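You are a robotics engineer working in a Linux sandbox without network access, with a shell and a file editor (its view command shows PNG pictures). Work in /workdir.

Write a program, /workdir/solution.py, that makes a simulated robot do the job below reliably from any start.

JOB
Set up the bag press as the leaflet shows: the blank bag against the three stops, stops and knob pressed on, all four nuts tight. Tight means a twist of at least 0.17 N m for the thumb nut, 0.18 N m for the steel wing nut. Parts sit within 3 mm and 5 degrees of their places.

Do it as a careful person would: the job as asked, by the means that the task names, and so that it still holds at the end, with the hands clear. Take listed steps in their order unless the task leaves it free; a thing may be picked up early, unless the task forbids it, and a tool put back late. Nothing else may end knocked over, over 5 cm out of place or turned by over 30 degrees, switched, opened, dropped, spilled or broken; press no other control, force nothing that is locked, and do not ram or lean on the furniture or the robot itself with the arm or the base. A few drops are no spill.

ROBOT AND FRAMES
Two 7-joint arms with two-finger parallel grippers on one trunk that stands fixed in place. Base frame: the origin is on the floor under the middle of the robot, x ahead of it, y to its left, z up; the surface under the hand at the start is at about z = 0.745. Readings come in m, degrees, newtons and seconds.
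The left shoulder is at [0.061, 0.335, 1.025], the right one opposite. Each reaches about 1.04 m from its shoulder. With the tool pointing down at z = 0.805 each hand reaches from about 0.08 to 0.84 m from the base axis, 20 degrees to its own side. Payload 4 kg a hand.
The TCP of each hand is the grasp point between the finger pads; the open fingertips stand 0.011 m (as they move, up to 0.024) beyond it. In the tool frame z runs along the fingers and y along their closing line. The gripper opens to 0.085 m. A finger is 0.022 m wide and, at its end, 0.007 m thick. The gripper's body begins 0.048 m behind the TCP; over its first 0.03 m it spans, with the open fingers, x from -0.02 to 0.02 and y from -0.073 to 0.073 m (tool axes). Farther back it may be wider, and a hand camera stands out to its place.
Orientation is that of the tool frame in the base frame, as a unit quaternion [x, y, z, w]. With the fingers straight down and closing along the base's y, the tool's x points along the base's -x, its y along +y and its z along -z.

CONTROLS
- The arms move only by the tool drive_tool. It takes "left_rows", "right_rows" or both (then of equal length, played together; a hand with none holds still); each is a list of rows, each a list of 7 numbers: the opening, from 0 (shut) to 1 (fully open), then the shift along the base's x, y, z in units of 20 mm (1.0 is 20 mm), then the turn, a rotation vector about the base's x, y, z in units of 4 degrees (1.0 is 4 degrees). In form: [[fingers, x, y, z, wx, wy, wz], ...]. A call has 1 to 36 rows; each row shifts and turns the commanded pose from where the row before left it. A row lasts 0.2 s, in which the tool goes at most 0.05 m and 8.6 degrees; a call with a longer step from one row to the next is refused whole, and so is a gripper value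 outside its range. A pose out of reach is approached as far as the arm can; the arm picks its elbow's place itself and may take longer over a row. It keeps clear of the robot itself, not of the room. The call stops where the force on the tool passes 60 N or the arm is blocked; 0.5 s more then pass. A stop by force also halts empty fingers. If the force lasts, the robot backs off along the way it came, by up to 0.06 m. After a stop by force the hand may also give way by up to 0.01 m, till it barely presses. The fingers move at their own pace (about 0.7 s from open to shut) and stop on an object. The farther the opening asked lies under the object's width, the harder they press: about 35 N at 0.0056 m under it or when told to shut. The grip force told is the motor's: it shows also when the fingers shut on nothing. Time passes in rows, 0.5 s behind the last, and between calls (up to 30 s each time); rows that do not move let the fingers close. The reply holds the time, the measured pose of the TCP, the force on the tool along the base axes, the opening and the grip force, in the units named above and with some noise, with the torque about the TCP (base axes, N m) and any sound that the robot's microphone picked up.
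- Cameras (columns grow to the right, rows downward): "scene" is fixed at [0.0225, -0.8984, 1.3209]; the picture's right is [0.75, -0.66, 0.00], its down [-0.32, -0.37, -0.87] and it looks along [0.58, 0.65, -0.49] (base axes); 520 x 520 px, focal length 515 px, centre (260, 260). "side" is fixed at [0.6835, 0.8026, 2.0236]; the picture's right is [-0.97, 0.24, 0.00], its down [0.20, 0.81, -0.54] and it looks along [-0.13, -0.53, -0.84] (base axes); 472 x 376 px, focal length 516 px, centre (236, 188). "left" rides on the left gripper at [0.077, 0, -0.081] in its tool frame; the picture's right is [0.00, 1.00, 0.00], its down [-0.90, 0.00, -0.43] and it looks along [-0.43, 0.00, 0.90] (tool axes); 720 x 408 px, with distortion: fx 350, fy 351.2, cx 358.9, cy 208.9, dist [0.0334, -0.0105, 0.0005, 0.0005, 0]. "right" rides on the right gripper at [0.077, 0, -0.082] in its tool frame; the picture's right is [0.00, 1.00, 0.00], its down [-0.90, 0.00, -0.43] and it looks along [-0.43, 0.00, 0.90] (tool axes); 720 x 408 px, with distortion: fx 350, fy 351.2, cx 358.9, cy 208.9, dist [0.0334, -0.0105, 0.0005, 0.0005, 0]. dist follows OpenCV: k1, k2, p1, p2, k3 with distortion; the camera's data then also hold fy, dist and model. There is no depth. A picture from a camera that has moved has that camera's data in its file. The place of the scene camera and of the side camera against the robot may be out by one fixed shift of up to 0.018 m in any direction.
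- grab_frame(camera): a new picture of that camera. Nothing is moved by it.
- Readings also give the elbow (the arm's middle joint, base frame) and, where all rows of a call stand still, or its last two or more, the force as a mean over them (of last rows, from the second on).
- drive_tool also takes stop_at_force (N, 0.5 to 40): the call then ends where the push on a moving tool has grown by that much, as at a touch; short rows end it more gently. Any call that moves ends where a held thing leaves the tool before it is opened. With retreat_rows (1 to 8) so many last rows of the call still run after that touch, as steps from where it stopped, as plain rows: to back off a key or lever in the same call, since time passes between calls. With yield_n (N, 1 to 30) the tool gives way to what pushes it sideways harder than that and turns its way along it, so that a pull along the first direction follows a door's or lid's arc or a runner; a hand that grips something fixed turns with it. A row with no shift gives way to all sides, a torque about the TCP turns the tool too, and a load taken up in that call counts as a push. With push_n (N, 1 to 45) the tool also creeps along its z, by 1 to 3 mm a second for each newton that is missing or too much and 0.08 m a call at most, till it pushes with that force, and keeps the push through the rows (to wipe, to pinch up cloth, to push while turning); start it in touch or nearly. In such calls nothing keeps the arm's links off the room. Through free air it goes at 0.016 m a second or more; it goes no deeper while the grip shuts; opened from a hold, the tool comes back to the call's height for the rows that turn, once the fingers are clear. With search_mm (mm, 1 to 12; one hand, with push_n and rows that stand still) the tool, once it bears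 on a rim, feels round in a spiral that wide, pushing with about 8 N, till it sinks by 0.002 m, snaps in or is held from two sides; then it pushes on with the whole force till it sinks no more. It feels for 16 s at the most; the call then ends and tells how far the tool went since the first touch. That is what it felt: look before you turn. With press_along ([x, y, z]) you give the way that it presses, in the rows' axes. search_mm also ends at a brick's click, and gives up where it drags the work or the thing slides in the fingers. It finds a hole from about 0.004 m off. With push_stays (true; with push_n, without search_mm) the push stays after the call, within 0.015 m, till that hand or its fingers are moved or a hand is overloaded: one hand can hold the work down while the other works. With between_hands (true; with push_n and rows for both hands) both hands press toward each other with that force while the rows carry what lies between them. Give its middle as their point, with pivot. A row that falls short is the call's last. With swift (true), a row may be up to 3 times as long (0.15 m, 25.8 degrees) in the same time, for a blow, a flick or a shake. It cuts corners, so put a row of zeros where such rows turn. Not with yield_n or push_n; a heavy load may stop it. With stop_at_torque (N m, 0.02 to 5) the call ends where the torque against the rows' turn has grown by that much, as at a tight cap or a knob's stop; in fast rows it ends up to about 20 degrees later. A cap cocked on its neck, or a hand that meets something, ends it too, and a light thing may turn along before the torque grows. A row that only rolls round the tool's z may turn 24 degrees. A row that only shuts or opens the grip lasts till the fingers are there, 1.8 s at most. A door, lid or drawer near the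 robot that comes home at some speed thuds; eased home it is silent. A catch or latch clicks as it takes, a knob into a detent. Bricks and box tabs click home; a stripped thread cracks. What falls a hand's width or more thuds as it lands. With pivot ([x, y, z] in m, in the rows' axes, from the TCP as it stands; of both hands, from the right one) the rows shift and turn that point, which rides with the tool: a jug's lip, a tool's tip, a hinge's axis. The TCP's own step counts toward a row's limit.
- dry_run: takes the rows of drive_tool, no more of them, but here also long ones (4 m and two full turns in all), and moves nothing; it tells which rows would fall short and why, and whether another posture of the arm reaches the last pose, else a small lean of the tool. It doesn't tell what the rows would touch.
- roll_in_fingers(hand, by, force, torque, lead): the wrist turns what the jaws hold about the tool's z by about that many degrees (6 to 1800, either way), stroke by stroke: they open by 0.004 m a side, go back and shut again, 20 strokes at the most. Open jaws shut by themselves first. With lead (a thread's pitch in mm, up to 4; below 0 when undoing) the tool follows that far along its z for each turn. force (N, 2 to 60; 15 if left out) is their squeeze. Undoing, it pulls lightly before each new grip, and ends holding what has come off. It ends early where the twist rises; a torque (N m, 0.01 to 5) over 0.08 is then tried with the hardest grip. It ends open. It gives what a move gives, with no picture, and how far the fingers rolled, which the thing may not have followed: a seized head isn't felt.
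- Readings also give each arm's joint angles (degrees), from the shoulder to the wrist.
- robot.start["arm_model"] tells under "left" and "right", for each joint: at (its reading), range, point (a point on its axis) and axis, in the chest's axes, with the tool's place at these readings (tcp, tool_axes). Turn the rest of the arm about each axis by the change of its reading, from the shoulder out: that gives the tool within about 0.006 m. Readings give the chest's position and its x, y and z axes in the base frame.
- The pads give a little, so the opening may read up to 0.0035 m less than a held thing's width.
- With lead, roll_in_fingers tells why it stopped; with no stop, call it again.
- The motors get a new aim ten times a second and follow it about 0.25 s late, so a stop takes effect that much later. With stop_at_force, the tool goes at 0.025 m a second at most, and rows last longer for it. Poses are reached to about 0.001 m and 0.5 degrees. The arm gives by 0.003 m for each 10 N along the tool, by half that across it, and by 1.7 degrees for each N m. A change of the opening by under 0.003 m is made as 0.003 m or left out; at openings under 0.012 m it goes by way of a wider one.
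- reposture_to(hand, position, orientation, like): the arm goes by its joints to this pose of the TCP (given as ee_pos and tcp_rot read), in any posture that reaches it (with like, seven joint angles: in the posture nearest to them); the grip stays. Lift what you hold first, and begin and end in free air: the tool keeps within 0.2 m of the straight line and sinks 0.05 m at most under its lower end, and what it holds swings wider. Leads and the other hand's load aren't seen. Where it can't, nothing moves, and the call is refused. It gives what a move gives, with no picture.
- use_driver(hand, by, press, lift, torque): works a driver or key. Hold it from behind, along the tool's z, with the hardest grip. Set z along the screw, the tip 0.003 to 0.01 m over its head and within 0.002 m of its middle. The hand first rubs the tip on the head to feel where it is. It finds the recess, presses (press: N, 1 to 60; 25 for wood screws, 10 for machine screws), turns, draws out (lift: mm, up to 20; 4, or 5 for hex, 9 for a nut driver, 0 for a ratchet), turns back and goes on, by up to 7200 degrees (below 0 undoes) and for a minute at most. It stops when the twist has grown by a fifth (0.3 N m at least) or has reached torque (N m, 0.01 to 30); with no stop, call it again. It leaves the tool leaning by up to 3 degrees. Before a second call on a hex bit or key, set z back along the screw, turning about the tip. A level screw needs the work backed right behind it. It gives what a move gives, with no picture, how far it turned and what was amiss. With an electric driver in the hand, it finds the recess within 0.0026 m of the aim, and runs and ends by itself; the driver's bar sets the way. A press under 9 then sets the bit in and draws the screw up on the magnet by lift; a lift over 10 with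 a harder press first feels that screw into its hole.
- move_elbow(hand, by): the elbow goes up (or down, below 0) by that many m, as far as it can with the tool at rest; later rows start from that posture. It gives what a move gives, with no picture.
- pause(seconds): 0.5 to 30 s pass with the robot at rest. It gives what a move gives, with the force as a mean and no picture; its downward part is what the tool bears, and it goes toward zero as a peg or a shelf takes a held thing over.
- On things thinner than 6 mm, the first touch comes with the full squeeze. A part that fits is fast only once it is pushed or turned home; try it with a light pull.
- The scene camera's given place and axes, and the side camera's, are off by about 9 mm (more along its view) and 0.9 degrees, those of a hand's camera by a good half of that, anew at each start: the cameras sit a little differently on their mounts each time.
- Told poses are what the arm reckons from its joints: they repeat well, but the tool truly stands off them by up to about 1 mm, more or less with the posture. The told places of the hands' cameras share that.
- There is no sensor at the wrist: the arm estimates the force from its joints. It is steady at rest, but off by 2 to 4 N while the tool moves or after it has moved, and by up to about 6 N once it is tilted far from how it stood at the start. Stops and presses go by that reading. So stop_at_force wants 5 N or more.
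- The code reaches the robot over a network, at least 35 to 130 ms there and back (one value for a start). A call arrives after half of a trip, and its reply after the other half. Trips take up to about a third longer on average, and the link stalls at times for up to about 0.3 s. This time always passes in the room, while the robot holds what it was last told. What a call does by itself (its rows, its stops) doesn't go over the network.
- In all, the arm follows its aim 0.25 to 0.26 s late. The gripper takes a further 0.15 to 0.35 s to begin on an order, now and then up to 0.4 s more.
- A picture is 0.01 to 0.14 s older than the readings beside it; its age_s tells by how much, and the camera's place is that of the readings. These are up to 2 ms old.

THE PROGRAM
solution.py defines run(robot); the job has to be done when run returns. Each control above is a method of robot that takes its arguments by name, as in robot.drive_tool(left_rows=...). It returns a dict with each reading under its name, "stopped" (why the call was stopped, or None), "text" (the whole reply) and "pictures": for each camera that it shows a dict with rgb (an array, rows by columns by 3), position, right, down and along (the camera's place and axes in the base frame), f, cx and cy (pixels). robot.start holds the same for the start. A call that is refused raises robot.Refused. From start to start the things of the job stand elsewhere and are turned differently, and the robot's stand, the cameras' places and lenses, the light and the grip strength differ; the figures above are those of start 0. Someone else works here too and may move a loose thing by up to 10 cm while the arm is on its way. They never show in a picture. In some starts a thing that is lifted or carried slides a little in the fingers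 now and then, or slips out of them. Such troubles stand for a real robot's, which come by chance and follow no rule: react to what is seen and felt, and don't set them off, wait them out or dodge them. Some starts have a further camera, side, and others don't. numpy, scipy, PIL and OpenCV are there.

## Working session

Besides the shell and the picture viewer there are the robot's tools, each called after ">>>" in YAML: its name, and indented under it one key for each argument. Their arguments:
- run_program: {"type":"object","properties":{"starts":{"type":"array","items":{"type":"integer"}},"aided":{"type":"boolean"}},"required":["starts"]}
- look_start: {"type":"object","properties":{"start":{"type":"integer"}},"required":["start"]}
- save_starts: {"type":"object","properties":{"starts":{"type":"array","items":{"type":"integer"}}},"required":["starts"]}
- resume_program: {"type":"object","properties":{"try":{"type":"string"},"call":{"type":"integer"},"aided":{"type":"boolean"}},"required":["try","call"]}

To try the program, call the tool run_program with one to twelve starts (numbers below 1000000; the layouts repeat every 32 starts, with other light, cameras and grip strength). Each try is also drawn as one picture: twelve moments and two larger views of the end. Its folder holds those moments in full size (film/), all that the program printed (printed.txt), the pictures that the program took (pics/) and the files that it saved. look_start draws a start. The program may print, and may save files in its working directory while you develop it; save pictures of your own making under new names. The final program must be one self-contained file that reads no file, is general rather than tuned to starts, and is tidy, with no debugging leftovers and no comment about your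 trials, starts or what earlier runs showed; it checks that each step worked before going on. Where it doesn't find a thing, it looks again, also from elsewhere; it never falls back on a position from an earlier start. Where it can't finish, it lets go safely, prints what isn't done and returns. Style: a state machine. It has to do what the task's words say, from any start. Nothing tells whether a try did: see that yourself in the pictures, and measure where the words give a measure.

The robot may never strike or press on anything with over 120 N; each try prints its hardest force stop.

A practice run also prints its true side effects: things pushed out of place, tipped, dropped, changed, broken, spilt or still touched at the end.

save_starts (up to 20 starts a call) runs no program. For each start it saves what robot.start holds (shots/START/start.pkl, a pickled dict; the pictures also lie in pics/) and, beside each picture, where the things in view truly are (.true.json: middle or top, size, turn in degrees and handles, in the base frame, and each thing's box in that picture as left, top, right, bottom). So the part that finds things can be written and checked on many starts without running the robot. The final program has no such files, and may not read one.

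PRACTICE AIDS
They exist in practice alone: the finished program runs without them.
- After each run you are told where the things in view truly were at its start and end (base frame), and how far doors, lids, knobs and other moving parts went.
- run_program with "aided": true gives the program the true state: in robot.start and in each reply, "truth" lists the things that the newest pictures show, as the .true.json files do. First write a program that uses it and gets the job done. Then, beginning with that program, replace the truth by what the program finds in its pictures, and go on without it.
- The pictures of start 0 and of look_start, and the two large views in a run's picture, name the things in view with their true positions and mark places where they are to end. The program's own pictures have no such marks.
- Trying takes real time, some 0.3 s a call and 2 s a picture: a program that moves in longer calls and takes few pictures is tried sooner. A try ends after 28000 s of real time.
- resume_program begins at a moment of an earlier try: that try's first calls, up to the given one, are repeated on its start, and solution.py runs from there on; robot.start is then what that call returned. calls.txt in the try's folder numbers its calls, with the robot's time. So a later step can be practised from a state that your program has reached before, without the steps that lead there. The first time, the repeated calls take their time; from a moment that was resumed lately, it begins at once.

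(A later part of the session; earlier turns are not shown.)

View /workdir/tmp/a.png

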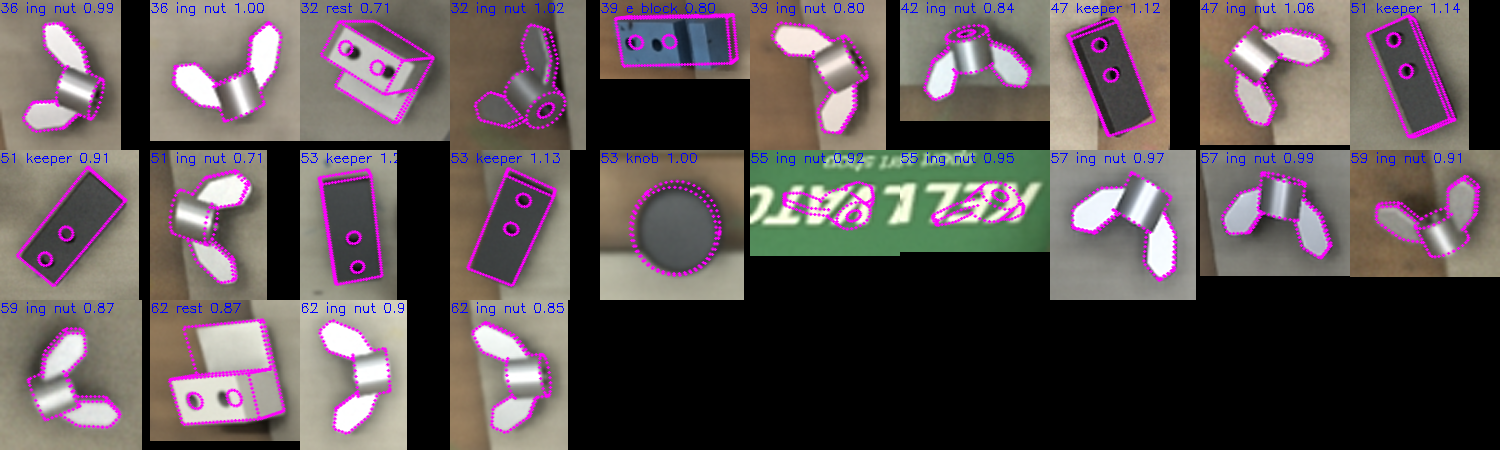

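```bash
cd /workdir && wc -l src/*.py && cat src/a_geom.py
```

```text
  392 src/a_geom.py
  101 src/b_shapes.py
   87 src/b_things.py
  110 src/c_arm.py
  112 src/d_calib.py
  147 src/e_find.py
  129 src/f_world.py
 1078 total
"""Sets up the bag press as its leaflet shows.

The program is a state machine.  Every state does one thing, checks the outcome
in the hand cameras' pictures or by touch, and names the state that follows.
Lengths are in metres and angles in degrees, unless a name says otherwise.
"""
import copy
import functools
import itertools

import cv2
import numpy as np
from scipy import fft, sparse
from scipy.sparse.csgraph import connected_components
from scipy.sparse.linalg import spsolve
from scipy.spatial import ConvexHull
from scipy.spatial.distance import cdist
from scipy.spatial.transform import Rotation

MM = 1e-3
X, Y, Z = np.eye(3)
BENCH_LEVEL = 0.745


# ---------------------------------------------------------------- poses

def unit(v):
    return v / np.maximum(np.linalg.norm(v, axis=-1, keepdims=True), 1e-12)


def turn(axis, degrees):
    return Rotation.from_rotvec(np.radians(degrees) * np.asarray(axis, float)).as_matrix()


def rotation_vector(matrix):
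    return Rotation.from_matrix(matrix).as_rotvec(degrees=True)


def wrap(degrees, period=360.0):
    return (degrees + period / 2) % period - period / 2


def heading(v):
    return float(np.degrees(np.arctan2(v[1], v[0])))


def angle_between(a, b):
    return float(np.degrees(np.arccos(np.clip(unit(a) @ unit(b), -1, 1))))


def ramp(value, low, high):
    return np.clip((value - low) / (high - low), 0, 1)


class Pose:
    """A rigid motion; `a @ b` chains two of them and `a(points)` maps points."""

    def __init__(self, p=(0, 0, 0), R=np.eye(3)):
        self.p, self.R = np.array(p, float), np.array(R, float)

    def __matmul__(self, other):
        return Pose(self(other.p), self.R @ other.R)

    def __call__(self, points):
        return np.asarray(points, float) @ self.R.T + self.p

    @property
    def inv(self):
        return Pose(-self.p @ self.R, self.R.T)

    @property
    def yaw(self):
        return heading(self.R[:, 0])

    @property
    def tilt(self):
        return angle_between(self.R[:, 2], Z)

    def shifted(self, by):
        return Pose(self.p + by, self.R)

    def raised(self, by):
        return self.shifted(by * Z)

    def turned(self, R, about):
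        return Pose(about + R @ (self.p - about), R @ self.R)


def placed(x=0.0, y=0.0, z=0.0, yaw=0.0):
    return Pose((x, y, z), turn(Z, yaw))


# ---------------------------------------------------------------- shapes

def box(x0, x1, y0, y1, z0, z1):
    return np.array(list(itertools.product((x0, x1), (y0, y1), (z0, z1))), float)


def lathe(profile, at=(0, 0), sides=24, axes=(0, 1, 2)):
    """Corners of a turned body; the profile lists (radius, height)."""
    a = (np.arange(sides) + 0.5) * 2 * np.pi / sides
    points = np.zeros((len(profile) * sides, 3))
    points[:, axes] = np.vstack([np.c_[at[0] + r * np.cos(a), at[1] + r * np.sin(a), np.full(sides, h)]
                                 for r, h in profile])
    return points


def slab(outline, y0, y1):
    """Corners of a plate whose outline is drawn in x and z."""
    return np.array([(x, y, z) for x, z in outline for y in (y0, y1)], float)


def disc(centre, normal, radius):
    return np.array(centre, float) * MM, np.array(normal, float), radius * MM


class Shape:
    """A union of convex pieces (corners in mm) with round marks, such as holes, on its faces."""

    def __init__(self, pieces, marks=(), step=1.5):
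        self.pieces = [np.asarray(p) * MM for p in pieces]
        self.marks = marks
        self.corners = np.vstack(self.pieces)
        self.centre = (self.corners.min(0) + self.corners.max(0)) / 2
        self.radius = np.linalg.norm(self.corners - self.centre, axis=1).max()
        hulls = [ConvexHull(p) for p in self.pieces]
        self.planes = [np.unique(h.equations.round(7), axis=0) for h in hulls]
        rows = [row for h in hulls for row in self._creases(h, step * MM)]
        rows = np.array(rows)
        rows = rows[self._is_crease(rows[:, :3], rows[:, 3:6], rows[:, 6:9])]
        rings = [row for mark in marks for row in self._ring(*mark)]
        self.is_mark = np.arange(len(rows) + len(rings)) >= len(rows)
        rows = np.vstack([rows] + rings)
        self.points, self.tangents, self.n1, self.n2 = (rows[:, i:i + 3] for i in (0, 3, 6, 9))
        self.weights = rows[:, 12] / (step * MM)
        self.smooth = ((self.n1 * self.n2).sum(1) > np.cos(np.radians(35))) & ~self.is_mark

    @staticmethod
    def _creases(hull, step):
        for i, (face, neighbours) in enumerate(zip(hull.simplices, hull.neighbors)):
            for k, j in enumerate(neighbours):
                n1, n2 = hull.equations[i, :3], hull.equations[j, :3]
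                if j > i and n1 @ n2 < 0.9999:
                    a, b = hull.points[np.delete(face, k)]
                    length = np.linalg.norm(b - a)
                    count = max(1, round(length / step))
                    for s in (np.arange(count) + 0.5) / count:
                        yield np.r_[a + s * (b - a), (b - a) / length, n1, n2, length / count]

    def _is_crease(self, points, tangents, normals):
        """Drops edges that are buried, or are mere seams between two pieces."""
        across = np.cross(tangents, normals)
        filled = np.zeros(len(points))
        for a in np.radians(np.arange(7.5, 360, 15)):
            filled += self.contains(points + 0.1 * MM * (np.cos(a) * normals + np.sin(a) * across))
        owners = sum((points @ p[:, :3].T + p[:, 3]).max(1) < 0.02 * MM for p in self.planes)
        return (owners == 1) | ((filled != 12) & (filled != 24))

    @staticmethod
    def _ring(centre, normal, radius):
        u = unit(np.cross(normal, (0.6, 0.7, 0.4)))
        v = np.cross(normal, u)
        for a in np.arange(16) * np.pi / 8:
            out = np.cos(a) * u + np.sin(a) * v
            yield np.r_[centre + radius * out, np.cross(normal, out), normal, normal, 1.5 * MM]

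    def contains(self, points, margin=0.0):
        inside = np.zeros(len(points), bool)
        for p in self.planes:
            inside |= (points @ p[:, :3].T + p[:, 3]).max(1) < margin
        return inside

    def hides(self, points, eye, margin=-0.05 * MM):
        """Which of the points this shape hides from the eye (both in its own frame)."""
        hidden = np.zeros(len(points), bool)
        for p in self.planes:
            here = points @ p[:, :3].T + p[:, 3] - margin
            rate = p[:, :3] @ eye + p[:, 3] - margin - here
            t = -here / np.where(np.abs(rate) < 1e-12, 1e-12, rate)
            enter = np.where(rate < 0, t, 0).max(1)
            leave = np.where(rate >= 0, t, 1).min(1)
            hidden |= np.maximum(enter, 0) < np.minimum(leave, 1)
        return hidden

    def visible(self, eye):
        """Indices of the edge points that show as edges from the eye."""
        sight = unit(eye - self.points)
        a, b = (sight * self.n1).sum(1), (sight * self.n2).sum(1)
        shown = np.flatnonzero(np.where(self.smooth, a * b < 0, np.maximum(a, b) > np.where(self.is_mark, 0.3, 0.02)))
        return shown[~self.hides(self.points[shown], eye)]


# ---------------------------------------------------------------- pictures

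class View:
    """A picture with its camera; `mount` corrects the camera's told place and `grey` its colour cast."""

    def __init__(self, picture, mount=Pose(), grey=np.ones(3)):
        axes = np.array([picture["right"], picture["down"], picture["along"]], float).T
        self.told = Pose(picture["position"], Rotation.from_matrix(axes).as_matrix())
        self.pose = self.told @ mount
        self.rgb = np.ascontiguousarray(picture["rgb"])
        self.focal = np.array([picture["f"], picture.get("fy", picture["f"])])
        self.middle = np.array([picture["cx"], picture["cy"]])
        self.dist = np.array(picture.get("dist", np.zeros(5)), float)
        self.size = np.array(self.rgb.shape[1::-1])
        self.smooth = cv2.GaussianBlur(self.rgb.astype(np.float32), (0, 0), 0.7)
        self.grey = grey
        self.blockers, self.surfaces, self.tones = [], [], {}

    def project(self, points):
        local = (np.asarray(points, float) - self.pose.p) @ self.pose.R
        depth = np.maximum(local[..., 2], 1e-3)
        x, y = np.clip(local[..., 0] / depth, -2, 2), np.clip(local[..., 1] / depth, -2, 2)
        k1, k2, p1, p2, _ = self.dist
        r2 = np.minimum(x * x + y * y, 3)
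        gain = 1 + k1 * r2 + k2 * r2 * r2
        return np.stack([x * gain + 2 * p1 * x * y + p2 * (r2 + 2 * x * x),
                         y * gain + 2 * p2 * x * y + p1 * (r2 + 2 * y * y)], -1) * self.focal + self.middle

    def normalised(self, pixels):
        K = np.array([[self.focal[0], 0, self.middle[0]], [0, self.focal[1], self.middle[1]], [0, 0, 1]])
        return cv2.undistortPoints(np.array(pixels, float).reshape(-1, 1, 2), K, self.dist).reshape(-1, 2)

    def on_level(self, pixels, z):
        n = self.normalised(pixels)
        rays = np.c_[n, np.ones(len(n))] @ self.pose.R.T
        return self.pose.p + rays * ((z - self.pose.p[2]) / np.minimum(rays[:, 2], -1e-3))[:, None]

    def within(self, pixels, border=3):
        return ((pixels > border) & (pixels < self.size - 1 - border)).all(-1)

    def among(self, things):
        """The same view, knowing that these things may stand in the way."""
        view = copy.copy(self)
        view.blockers = self.blockers + [(thing.shape, thing.pose, -0.3 * MM) for thing in things]
        view.__dict__.pop("open_area", None)
        return view

    def hidden(self, points):
        hidden = np.zeros(len(points), bool)
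        sight = unit(points - self.pose.p)
        for shape, pose, margin in self.blockers:
            offset = pose(shape.centre) - self.pose.p
            near = np.flatnonzero(offset @ offset - (sight @ offset) ** 2 < (shape.radius + MM) ** 2)
            if len(near):
                back = pose.inv
                hidden[near] |= shape.hides(back(points[near]), back(self.pose.p), margin)
        return hidden

    def sees(self, points, border=3):
        """Which points lie in the picture and behind none of the known things in the way."""
        return self.within(self.project(points), border) & ~self.hidden(points)

    def coarse_points(self, z):
        """Where the rays through every fourth pixel meet this level."""
        grid = np.stack(np.meshgrid(*(np.arange(1.5, n, 4) for n in self.size)), -1)
        return self.on_level(grid.reshape(-1, 2), z), grid.shape[:2]

    def open_area(self):
        """The pixels in which no known thing covers the bench."""
        points, shape = self.coarse_points(BENCH_LEVEL + 0.01)
        covered = cv2.dilate(self.hidden(points).reshape(shape).astype(np.uint8), np.ones((3, 3), np.uint8))
        return 1 - cv2.resize(covered, tuple(self.size), interpolation=cv2.INTER_NEAREST)

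    def sample(self, pixels, image=None):
        pixels = pixels.astype(np.float32)
        return cv2.remap(self.smooth if image is None else image, pixels[..., 0], pixels[..., 1],
                         cv2.INTER_LINEAR, borderMode=cv2.BORDER_REPLICATE)

    def surroundings(self):
        """The colour of the bare surface round each pixel: a median over the surface that the pixel shows."""
        small = cv2.resize(self.rgb, tuple(self.size // 4), interpolation=cv2.INTER_AREA)
        surface = np.zeros(small.shape[:2], int)
        for number, thing in enumerate(self.surfaces, 1):
            points = thing.pose.inv(self.coarse_points(thing.pose.p[2] - 0.1 * MM)[0])
            surface[thing.shape.contains(points).reshape(surface.shape)] = number
        neutral = (np.indices(surface.shape).sum(0) % 2 * 255).astype(np.uint8)[..., None]
        around = small.copy()
        for number in np.unique(surface):
            counted = (surface == number) & (self.open_area[::4, ::4] > 0)
            around[surface == number] = cv2.medianBlur(np.where(counted[..., None], small, neutral), 31)[surface == number]
        return cv2.resize(around, tuple(self.size), interpolation=cv2.INTER_NEAREST)

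    def likeness(self, tone):
        """How much each pixel looks like this colour, from 0 to 1."""
        if not self.tones:
            r, g, b = (self.smooth / self.grey + 6).astype(np.float32).transpose(2, 0, 1)
            top, low = np.maximum(np.maximum(r, g), b), np.minimum(np.minimum(r, g), b)
            around = (self.surroundings() / self.grey + 6).astype(np.float32)
            lift = top / around.max(2)
            plain = ramp(low / top, 0.74, 0.86)
            paler = ramp(low / top - around.min(2) / around.max(2), 0.08, 0.18)
            white = plain * np.maximum(ramp(lift, 1.06, 1.22), paler * ramp(lift, 0.7, 0.9))
            black = ramp(low / top, 0.66, 0.8) * ramp(lift, 0.8, 0.62)
            self.tones.update(
                yellow=ramp((np.minimum(r, g) - b) / top, 0.3, 0.42),
                orange=ramp((r - b) / r, 0.58, 0.7) * ramp((r - g) / r, 0.2, 0.3) * ramp((g - b) / r, 0.1, 0.2),
                red=ramp((r - g) / r, 0.27, 0.38) * ramp((g - b) / r, 0.2, 0.1),
                green=ramp((g - r) / g, 0.08, 0.18),
                blue=ramp((b - r) / b, 0.16, 0.3) * ramp((b - g) / b, 0.02, 0.1),
                wood=ramp((r - b) / r, 0.12, 0.24) * ramp((r - g) / r, 0.02, 0.08),
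                steel=np.maximum(np.maximum(white, plain * paler), 0.6 * black), black=black, white=white, plain=plain)
        return self.tones[tone]

    def silhouette(self, shape, pose, origin, size):
        mask = np.zeros((size, size), np.float32)
        for piece in shape.pieces:
            pixels = np.round((self.project(pose(piece)) - origin) * 8).astype(np.int32)
            cv2.fillConvexPoly(mask, cv2.convexHull(pixels), 1, cv2.LINE_8, 3)
        return mask


# ---------------------------------------------------------------- fitting shapes to edges

EDGE_CONTRAST = 0.06


def shown_edges(view, shape, pose):
    """The shape's visible edge points: indices, places, pixels and normals in the picture."""
    index = shape.visible(pose.inv(view.pose.p))
    index = index[view.sees(pose(shape.points[index]))]
    points = pose(shape.points[index])
    pixels = view.project(points)
    along = unit(view.project(points + 0.1 * MM * shape.tangents[index] @ pose.R.T) - pixels)
    return index, points, pixels, along[:, ::-1] * (1, -1)


def edge_offsets(view, pixels, normals, reach):
    """Looks across each expected edge: how far off the real one lies, and its contrast."""
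    steps = np.arange(-reach - 1.5, reach + 1.6, 0.5)
    line = pixels[:, None] + steps[:, None] * normals[:, None]
    along = (normals[:, ::-1] * (1, -1))[:, None]
    profile = sum(view.sample(line + k * along) for k in (-1, 0, 1)) / 3
    slope = np.linalg.norm(profile[:, 2:] - profile[:, :-2], axis=2) / np.sqrt(3)
    slope /= profile.mean((1, 2))[:, None] + 20
    steps = steps[2:-2]
    before, mid, after = slope[:, :-2], slope[:, 1:-1], slope[:, 2:]
    merit = mid / (mid + EDGE_CONTRAST) * np.exp(-0.5 * (steps / reach) ** 2) * ((mid >= before) & (mid > after))
    row, best = np.arange(len(mid)), merit.argmax(1)
    before, mid, after = before[row, best], mid[row, best], after[row, best]
    fine = 0.25 * (after - before) / np.maximum(2 * mid - before - after, 1e-6)
    return steps[best] + np.clip(fine, -0.25, 0.25), mid * (merit[row, best] > 0)


def edge_support(views, shape, pose):
    """How much of the shape's edges the pictures bear out, and how much of them they should show."""
    good = total = 0.0
    for view in views:
        index, _, pixels, normals = shown_edges(view, shape, pose)
        if len(index):
            offset, contrast = edge_offsets(view, pixels, normals, 2)
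            merit = contrast ** 2 / (contrast ** 2 + (0.5 * EDGE_CONTRAST) ** 2) * np.exp(-0.5 * (offset / 0.8) ** 2)
            good += merit @ shape.weights[index]
            total += shape.weights[index].sum()
    return good, total


def edge_score(views, shape, pose):
    good, total = edge_support(views, shape, pose)
    return good / (total + 3)


def fit(views, shape, pose, slack, reaches=(6, 4, 3, 2, 2), axes=np.eye(3), anchor=None):
    """Moves the shape onto the edges in the pictures.

    `slack` tells how far it may stray from the anchor: mm along the three axes, degrees about them.
    """
    anchor = anchor or pose
    stiffness = 1 / (np.array(slack, float) * np.r_[[MM] * 3, [np.pi / 180] * 3]) ** 2
    for reach in reaches:
        centre = pose(shape.centre)
        rates, offsets, weights = [], [], []
        for view in views:
            index, points, pixels, normals = shown_edges(view, shape, pose)
            if len(index):
                offset, contrast = edge_offsets(view, pixels, normals, reach)
                rate = np.stack([((view.project(points + 1e-5 * a) - pixels) * normals).sum(1) for a in np.eye(3)], 1) / 1e-5
                rates.append(np.c_[rate @ axes, np.cross(points - centre, rate) @ axes])
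                offsets.append(offset)
                weights.append(shape.weights[index] * contrast ** 2 / (contrast ** 2 + EDGE_CONTRAST ** 2))
        if not rates:
            break
        J, offset, weight = np.vstack(rates), np.concatenate(offsets), np.concatenate(weights)
        strayed = np.r_[(centre - anchor(shape.centre)) @ axes, np.radians(rotation_vector(pose.R @ anchor.R.T)) @ axes]
        step = np.zeros(6)
        for scale in reach * np.array([0.7, 0.4, 0.25, 0.25]):
            w = weight / (1 + ((offset - J @ step) / scale) ** 2) ** 2
            step = np.linalg.solve(J.T @ (J * w[:, None]) + np.diag(stiffness), J.T @ (w * offset) - stiffness * strayed)
        pose = pose.turned(Rotation.from_rotvec(axes @ step[3:]).as_matrix(), centre).shifted(axes @ step[:3])
    return pose
```

```bash
cd /workdir && cat src/b_shapes.py src/b_things.py src/c_arm.py
```

```text
# ---------------------------------------------------------------- the things, measured in mm

def pin(x, y, radius, top, foot=0.0):
    return lathe([(radius, foot), (radius, top - 2.2), (radius - 1.2, top)], (x, y), 16)


def trough(length, width, height, inner_length, inner_width, y=0.0):
    a, b, c, d = length / 2, width / 2, inner_length / 2, inner_width / 2
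    return [box(-a, a, y - b, y - d, 0, height), box(-a, a, y + d, y + b, 0, height),
            box(-a, -c, y - d, y + d, 0, height), box(c, a, y - d, y + d, 0, height)]


def bores(places, bottom, top, radius):
    return [disc((x, y, z), normal, radius) for x, y in places for z, normal in ((top, Z), (bottom, -Z))]


# The plate's frame lies in the middle of its top: x to the robot's right, y away from the robot.
STOP_PINS = [(-135, 1.3), (-122, -68.2), (122, -68.2)]
REST_PLACES = [(-83, -103.7), (83, -103.7)]
HINGE_STUDS = [(-118, 122.5), (118, 122.5)]
SLOT_Y = -138
PLATE_THICKNESS = 18 * MM
PLATE_PINS = ([pin(x, y, 3, 9) for x, y in STOP_PINS]
              + [pin(x + dx, y, 2.5, 14) for x, y in REST_PLACES for dx in (-8, 8)]
              + [pin(x, y + dy, 2.9, top) for x, y in HINGE_STUDS for dy, top in ((0, 40), (17, 28))])
PLATE_BODY = [box(-146, 146, -150.4, 150.4, -18, 0)] + trough(126, 22, 18, 114, 8.6, SLOT_Y)
PLATE_SHAPE = Shape(PLATE_BODY, step=3)
PINS_SHAPE = Shape(PLATE_PINS, step=1)

WING = [(6, 3.9), (14.5, 8.6), (19.7, 18), (17, 23), (10, 21), (5.7, 12)]
BAR_STUDS = [(-55, 8), (55, 8)]
SCREEN_PIN = (0, -85)

STOP_SHAPE = Shape([lathe([(8.9, 0), (8.9, 17.8)])], [disc((0, 0, 0), -Z, 3)])
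REST_SHAPE = Shape([box(-16, 16, -8, 8, 0, 22), box(-16, 16, 8, 25, 0, 3)], bores([(-8, 0), (8, 0)], 0, 22, 2.8))
BLOCK_SHAPE = Shape([box(-12, 12, -11.5, 25.5, 0, 21), box(-12, 12, -20.7, -11.5, 0, 10),
                     box(-12, 12, -30.5, -20.7, 0, 21)], bores([(0, 0), (0, 17)], 0, 21, 3.3))
KEEPER_SHAPE = Shape([box(-12, 12, -31, 25, 0, 9)], bores([(0, 0), (0, 17)], 0, 9, 3.3))
THUMB_NUT_SHAPE = Shape([lathe([(11.8, 5.2), (11.8, 16)]), lathe([(6, 0), (6, 5.2)])], bores([(0, 0)], 0, 16, 3.1))
JAW_SHAPE = Shape([box(-12, 12, -26, 14, 0, 8.3), box(-12, 12, 8.6, 14, -8.3, 0)], bores([(0, 0)], 0, 8.3, 3.3))
WING_NUT_SHAPE = Shape([lathe([(7.5, 0), (7.5, 12)]), slab(WING, -1.7, 1.7), slab([(-x, z) for x, z in WING], -1.7, 1.7)],
                       bores([(0, 0)], 0, 12, 3))
KNOB_SHAPE = Shape([lathe([(10, 12), (12, 14), (12, 23.7), (11.3, 25.3), (9.7, 26)]), lathe([(7, 0), (7, 12)])],
                   [disc((0, 0, 0), -Z, 3)])
BAR_SHAPE = Shape([box(-105, 105, 0, 16, 0, 22), box(-105, 105, -20, 0, 0, 3), box(-105, -101, -20, 0, 3, 12),
                   box(101, 105, -20, 0, 3, 12), lathe([(3, -129), (3, 129)], (8.3, 13.8), 16, (1, 2, 0))]
                  + [pin(x, y, 2.9, 44, 22) for x, y in BAR_STUDS], step=2.5)
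SCREEN_SHAPE = Shape(trough(200, 190, 20, 160, 150) + [box(-80, 80, -75, 75, 0, 0.5), pin(*SCREEN_PIN, 3, 29, 20)], step=3)
SQUEEGEE_SHAPE = Shape([box(-55, 55, -8.6, 8.6, 26, 65.6), box(-56, 56, -3, 3, 0, 26)], step=2.5)
BAG_SHAPE = Shape([box(-145, 110, -57.5, 57.5, 0, 1), box(123, 145, -57.5, 57.5, 0, 1),
                   box(110, 123, -57.5, -27, 0, 1), box(110, 123, 27, 57.5, 0, 1)], step=3)
HOLDER_SHAPE = Shape(trough(128, 22, 17, 116, 8.4), step=2.5)
BAG_STAND_SHAPE = Shape([box(-70, 70, -10.6, 10.6, 0, 21)], step=2.5)
MAT_THICKNESS = 9 * MM
MAT_SHAPE = Shape([box(-468.5, 468.5, -282.5, 282.5, -9, 0)], step=8)
LEAFLET_SHAPE = Shape([np.array([(x, y + dy, z) for x in (-210, 210) for y, z in ((0, 3), (148, 259)) for dy in (0, 1)])], step=6)
EASEL_SHAPE = Shape([np.array([(x, y, z) for x in (-210, 210) for y, z in ((-2, 0), (148, 260), (200, 260), (200, 0))])], step=6)

# The hand, in the tool's frame.
DOWN = np.diag([-1.0, 1.0, -1.0])
FULL_OPENING = 0.085
CAMERA_PLACE = np.array([0.077, 0, -0.081])
SHOULDER = np.array([0.061, 0.335, 1.025])
UPPER_ARM, FOREARM, WRIST_BEHIND = 0.42, 0.3143, 0.3095
PALM = [(-19, 19, -42, 42, -100, -47), (-38, 38, -38, 38, -330, -98), (35, 101, -15, 15, -122, -80),
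        (-55, -30, -15, 15, -122, -80), (35, 83, -50, 50, -165, -139)]


def fingertip(opening):
    """How far the fingertips stand beyond the TCP."""
    return (np.sqrt(57.2 ** 2 - (opening / MM / 2 - 6.5) ** 2) - 33.0) * MM


def hand_boxes(opening):
    """Boxes (x0, x1, y0, y1, z0, z1) round the hand: pads, their backing, the links, then the rest."""
    g, tip = opening / MM / 2, fingertip(opening) / MM
    half = [(-11, 11, g, g + 6.5, tip - 38, tip), (-10, 10, g + 6.5, g + 13.5, tip - 38, tip - 6.5),
            (-19, 19, g - 2, g + 34, -100, tip - 36), (-14, 14, 0, max(68, g + 34), -100, tip - 62)]
    mirrored = [[b, (b[0], b[1], -b[3], -b[2], b[4], b[5])] for b in half]
    return np.array([b for pair in mirrored for b in pair] + PALM) * MM


@functools.cache
def pad_shape(opening_mm):
    """Both finger pads: a carrier with a slightly smaller layer of rubber on it."""
    g, tip = opening_mm / 2, fingertip(opening_mm * MM) / MM
    pieces = []
    for width, inner, outer in ((11, 1.2, 6), (10.7, 0, 1.2)):
        edge = [(width - 4.75 + 4.75 * np.cos(a), tip - 4.75 + 4.75 * np.sin(a)) for a in np.linspace(0, np.pi / 2, 5)]
        edge.append((width, tip - 26 - width))
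        pieces += [slab(edge + [(-x, z) for x, z in edge], side * (g + inner), side * (g + outer)) for side in (1, -1)]
    return Shape(pieces)


@functools.cache
def finger_shape(opening_mm):
    """All of the fingers that the hand's own camera can see."""
    boxes = hand_boxes(opening_mm * MM)[2:6] / MM
    return Shape([p / MM for p in pad_shape(opening_mm).pieces] + [box(*b) for b in boxes], step=20)


# ---------------------------------------------------------------- kinds of things

ROUND = [placed(yaw=yaw) for yaw in range(0, 360, 15)]
TWO_WAYS = [Pose(), placed(yaw=180)]


class Kind:
    """A kind of thing: its shape, its pieces' colours, and the motions that leave it the same."""

    def __init__(self, name, shape, tones, same=(Pose(),), count=1):
        self.name, self.shape, self.same, self.count = name, shape, same, count
        self.tone = tones[0]
        self.spots = [(tone, *self._face_spots(piece))
                      for tone, piece in zip(itertools.chain(tones, itertools.repeat(tones[-1])), shape.pieces) if tone]

    def _face_spots(self, piece):
        """Points spread over a piece's bare faces, with their normals."""
        hull, random = ConvexHull(piece), np.random.default_rng(0)
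        a, b, c = piece[hull.simplices].transpose(1, 0, 2)
        area = np.linalg.norm(np.cross(b - a, c - a), axis=1)
        face = random.choice(len(area), int(np.clip(area.sum() / (8 * MM) ** 2, 6, 80)), p=area / area.sum())
        points = np.einsum("nk,nkd->nd", random.dirichlet((1, 1, 1), len(face)), piece[hull.simplices[face]])
        normals = hull.equations[face, :3]
        bare = ~self.shape.contains(points + 0.2 * MM * normals)
        for centre, _, radius in self.shape.marks:
            bare &= np.linalg.norm(points - centre, axis=1) > radius + MM
        return points[bare], normals[bare]

    def lying(self, downs, apart):
        """It on the level z = 0 with its middle over the origin, once for each distinct one of its own directions down."""
        found = []
        for down in downs:
            if all(angle_between(same.R @ down, -pose.R[2]) > apart for same in self.same for pose in found):
                R = Rotation.align_vectors([-Z], [down])[0].as_matrix()
                found.append(Pose(np.r_[-(R @ self.shape.centre)[:2], -(self.shape.corners @ R[2]).min()], R))
        return found

    def restings(self):
        """The ways in which it stays lying on a level surface; upright comes first."""
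        low, high = self.shape.corners.min(0), self.shape.corners.max(0)
        inside = low + (high - low) * np.random.default_rng(0).random((4000, 3))
        corners = self.shape.corners - inside[self.shape.contains(inside)].mean(0)
        downs = []
        for *down, height in sorted(np.unique(ConvexHull(corners).equations.round(6), axis=0), key=lambda plane: plane[2]):
            foot = self.lying([np.array(down)], 0)[0].R @ corners[corners @ down + height > -0.05 * MM].T
            if ConvexHull(foot[:2].T, qhull_options="QJ").equations[:, 2].max() < 0.03 * height:
                downs.append(np.array(down))
        return self.lying(downs, 9)

    def leanings(self):
        """All the other ways in which it may lie when something props it up."""
        return self.lying(unit(np.random.default_rng(0).normal(size=(300, 3))), 24)


class Thing:
    def __init__(self, kind, pose, rating=0.0):
        self.kind, self.shape, self.pose, self.rating = kind, kind.shape, pose, rating
        self.seated = False

    @property
    def place(self):
        return self.pose(self.shape.centre)


PLATE = Kind("plate", PLATE_SHAPE, ["green", "wood"])
MAT = Kind("mat", MAT_SHAPE, ["plain"])
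LEAFLET = Kind("leaflet", LEAFLET_SHAPE, ["plain"])
EASEL = Kind("leaflet's easel", EASEL_SHAPE, [None])
HOLDER = Kind("holder", HOLDER_SHAPE, ["wood"])
BAG_STAND = Kind("bag's stand", BAG_STAND_SHAPE, ["wood"])
STOP = Kind("stop", STOP_SHAPE, ["yellow"], ROUND, 3)
REST = Kind("rest", REST_SHAPE, ["white"], count=2)
BLOCK = Kind("hinge block", BLOCK_SHAPE, ["blue"], count=2)
BAR = Kind("hinge bar", BAR_SHAPE, ["plain"])
KEEPER = Kind("keeper", KEEPER_SHAPE, ["black"], [Pose(), Pose((0, 0, 9 * MM), turn(Y, 180))], 2)
THUMB_NUT = Kind("thumb nut", THUMB_NUT_SHAPE, ["yellow"], ROUND, 2)
BAG = Kind("bag", BAG_SHAPE, ["plain"])
SCREEN = Kind("screen", SCREEN_SHAPE, ["wood"] * 4 + ["green", None])
JAW = Kind("jaw", JAW_SHAPE, ["red"], count=2)
WING_NUT = Kind("wing nut", WING_NUT_SHAPE, ["steel"], TWO_WAYS, 2)
KNOB = Kind("knob", KNOB_SHAPE, ["black"], ROUND)
SQUEEGEE = Kind("squeegee", SQUEEGEE_SHAPE, ["wood", "orange"], TWO_WAYS)
SMALL_KINDS = [STOP, REST, BLOCK, KEEPER, THUMB_NUT, JAW, WING_NUT, KNOB]


# ---------------------------------------------------------------- the arms

def tool_rotation(yaw, lean=(0, 0, 0)):
    """The tool pointing down, turned by yaw and then leant by a level rotation vector."""
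    return Rotation.from_rotvec(lean, degrees=True).as_matrix() @ turn(Z, yaw) @ DOWN


def yaw_and_lean(R):
    lean = unit(np.cross(-Z, R[:, 2])) * angle_between(-Z, R[:, 2])
    return heading(-Rotation.from_rotvec(lean, degrees=True).inv().apply(R[:, 0])), lean


class Arm:
    """One arm with its gripper and its camera."""

    WIND_RANGE = (-335, 25)

    def __init__(self, robot, side):
        self.robot, self.side = robot, side
        self.mirror = 1 if side == "right" else -1
        self.shoulder = SHOULDER * (1, -self.mirror, 1)
        self.read(robot.start)
        self.aim = self.pose
        self.yaw = yaw_and_lean(self.pose.R)[0]
        self.asked_opening = self.opening
        self.told_camera = self.pose.inv @ View(robot.start["pictures"][side]).told
        self.mount, self.grey = Pose(), np.ones(3)

    def read(self, reply):
        value = lambda name: np.array(reply[f"{self.side}_{name}"], float)
        self.reply = reply
        self.pose = Pose(value("ee_pos"), Rotation.from_quat(value("tcp_rot")).as_matrix())
        self.opening, self.force = float(value("opening")), value("contact_force")

    def wind(self, pose, yaw=None):
        """How far the wrist is wound at this pose; without a yaw, the winding that its range allows."""
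        bearing = heading(pose.p - WRIST_BEHIND * pose.R[:, 2] - self.shoulder)
        if yaw is not None:
            return self.mirror * (yaw - bearing)
        return (self.mirror * (yaw_and_lean(pose.R)[0] - bearing) - self.WIND_RANGE[0]) % 360 + self.WIND_RANGE[0]

    def course(self, waypoints, pace=0.045, swing=8.0, start=None):
        """Poses from the aim through the waypoints, a row apart, each with its unwrapped yaw."""
        here, yaw = start or (self.aim, self.yaw)
        steps = []
        for there in waypoints:
            lean = yaw_and_lean(here.R)[1]
            new_yaw, new_lean = yaw_and_lean(there.R)
            new_yaw = yaw + wrap(new_yaw - yaw)
            if abs(new_yaw - yaw) > 45 or not -355 < self.wind(there, new_yaw) < 45:
                new_yaw += 360 * round(self.mirror * (self.wind(there) - self.wind(there, new_yaw)) / 360)
            sweep = np.hypot(new_yaw - yaw, 0) + np.linalg.norm(new_lean - lean)
            count = int(np.ceil(max(np.linalg.norm(there.p - here.p) / pace, sweep / swing, 1e-6)))
            for s in np.arange(1, count + 1) / count:
                part_yaw = yaw + s * (new_yaw - yaw)
                steps.append((Pose(here.p + s * (there.p - here.p), tool_rotation(part_yaw, lean + s * (new_lean - lean))), part_yaw))
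            here, yaw = there, new_yaw
        return steps

    def rows(self, start, poses):
        return [[float(np.clip(self.asked_opening / FULL_OPENING, 0, 1)), *((b.p - a.p) / 0.02).tolist(),
                 *(rotation_vector(b.R @ a.R.T) / 4).tolist()] for a, b in zip([start] + poses, poses)]

    def drive(self, rows, **options):
        self.read(self.robot.drive_tool(**{f"{self.side}_rows": rows}, **options))
        return self.reply["stopped"]

    def take_pose_as_aim(self):
        self.yaw += wrap(yaw_and_lean(self.pose.R)[0] - self.yaw)
        self.aim = self.pose

    def move(self, *waypoints, opening=None, pace=0.045, swing=8.0):
        """Goes through the waypoints in free air; tells whether it arrived."""
        if opening is not None:
            self.asked_opening = opening
        steps = self.course(waypoints, pace, swing)
        for first in range(0, len(steps), 36):
            chunk = steps[first:first + 36]
            if self.drive(self.rows(self.aim, [pose for pose, _ in chunk])):
                self.yaw = min(chunk, key=lambda s: distance(s[0], self.pose))[1]
                self.take_pose_as_aim()
                return False
            self.aim, self.yaw = chunk[-1]
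        miss = distance(self.aim, self.pose)
        if miss > 2.5 * MM:
            self.take_pose_as_aim()
        return miss < 4 * MM

    def set_opening(self, opening):
        self.asked_opening = opening
        self.drive(self.rows(self.aim, [self.aim]))

    def picture(self):
        return self.robot.grab_frame(camera=self.side)["pictures"][self.side]

    def view(self, picture, opening=None):
        view = View(picture, self.mount, self.grey)
        view.hand = view.told @ self.told_camera.inv
        view.blockers = [(finger_shape(round((opening or self.opening) / MM)), view.hand, 0.6 * MM)]
        return view

    def look(self):
        return self.view(self.picture())


def distance(a, b):
    """One figure for how far two poses lie apart: a degree counts as a millimetre."""
    return np.linalg.norm(a.p - b.p) + np.linalg.norm(rotation_vector(a.R @ b.R.T)) * MM
```

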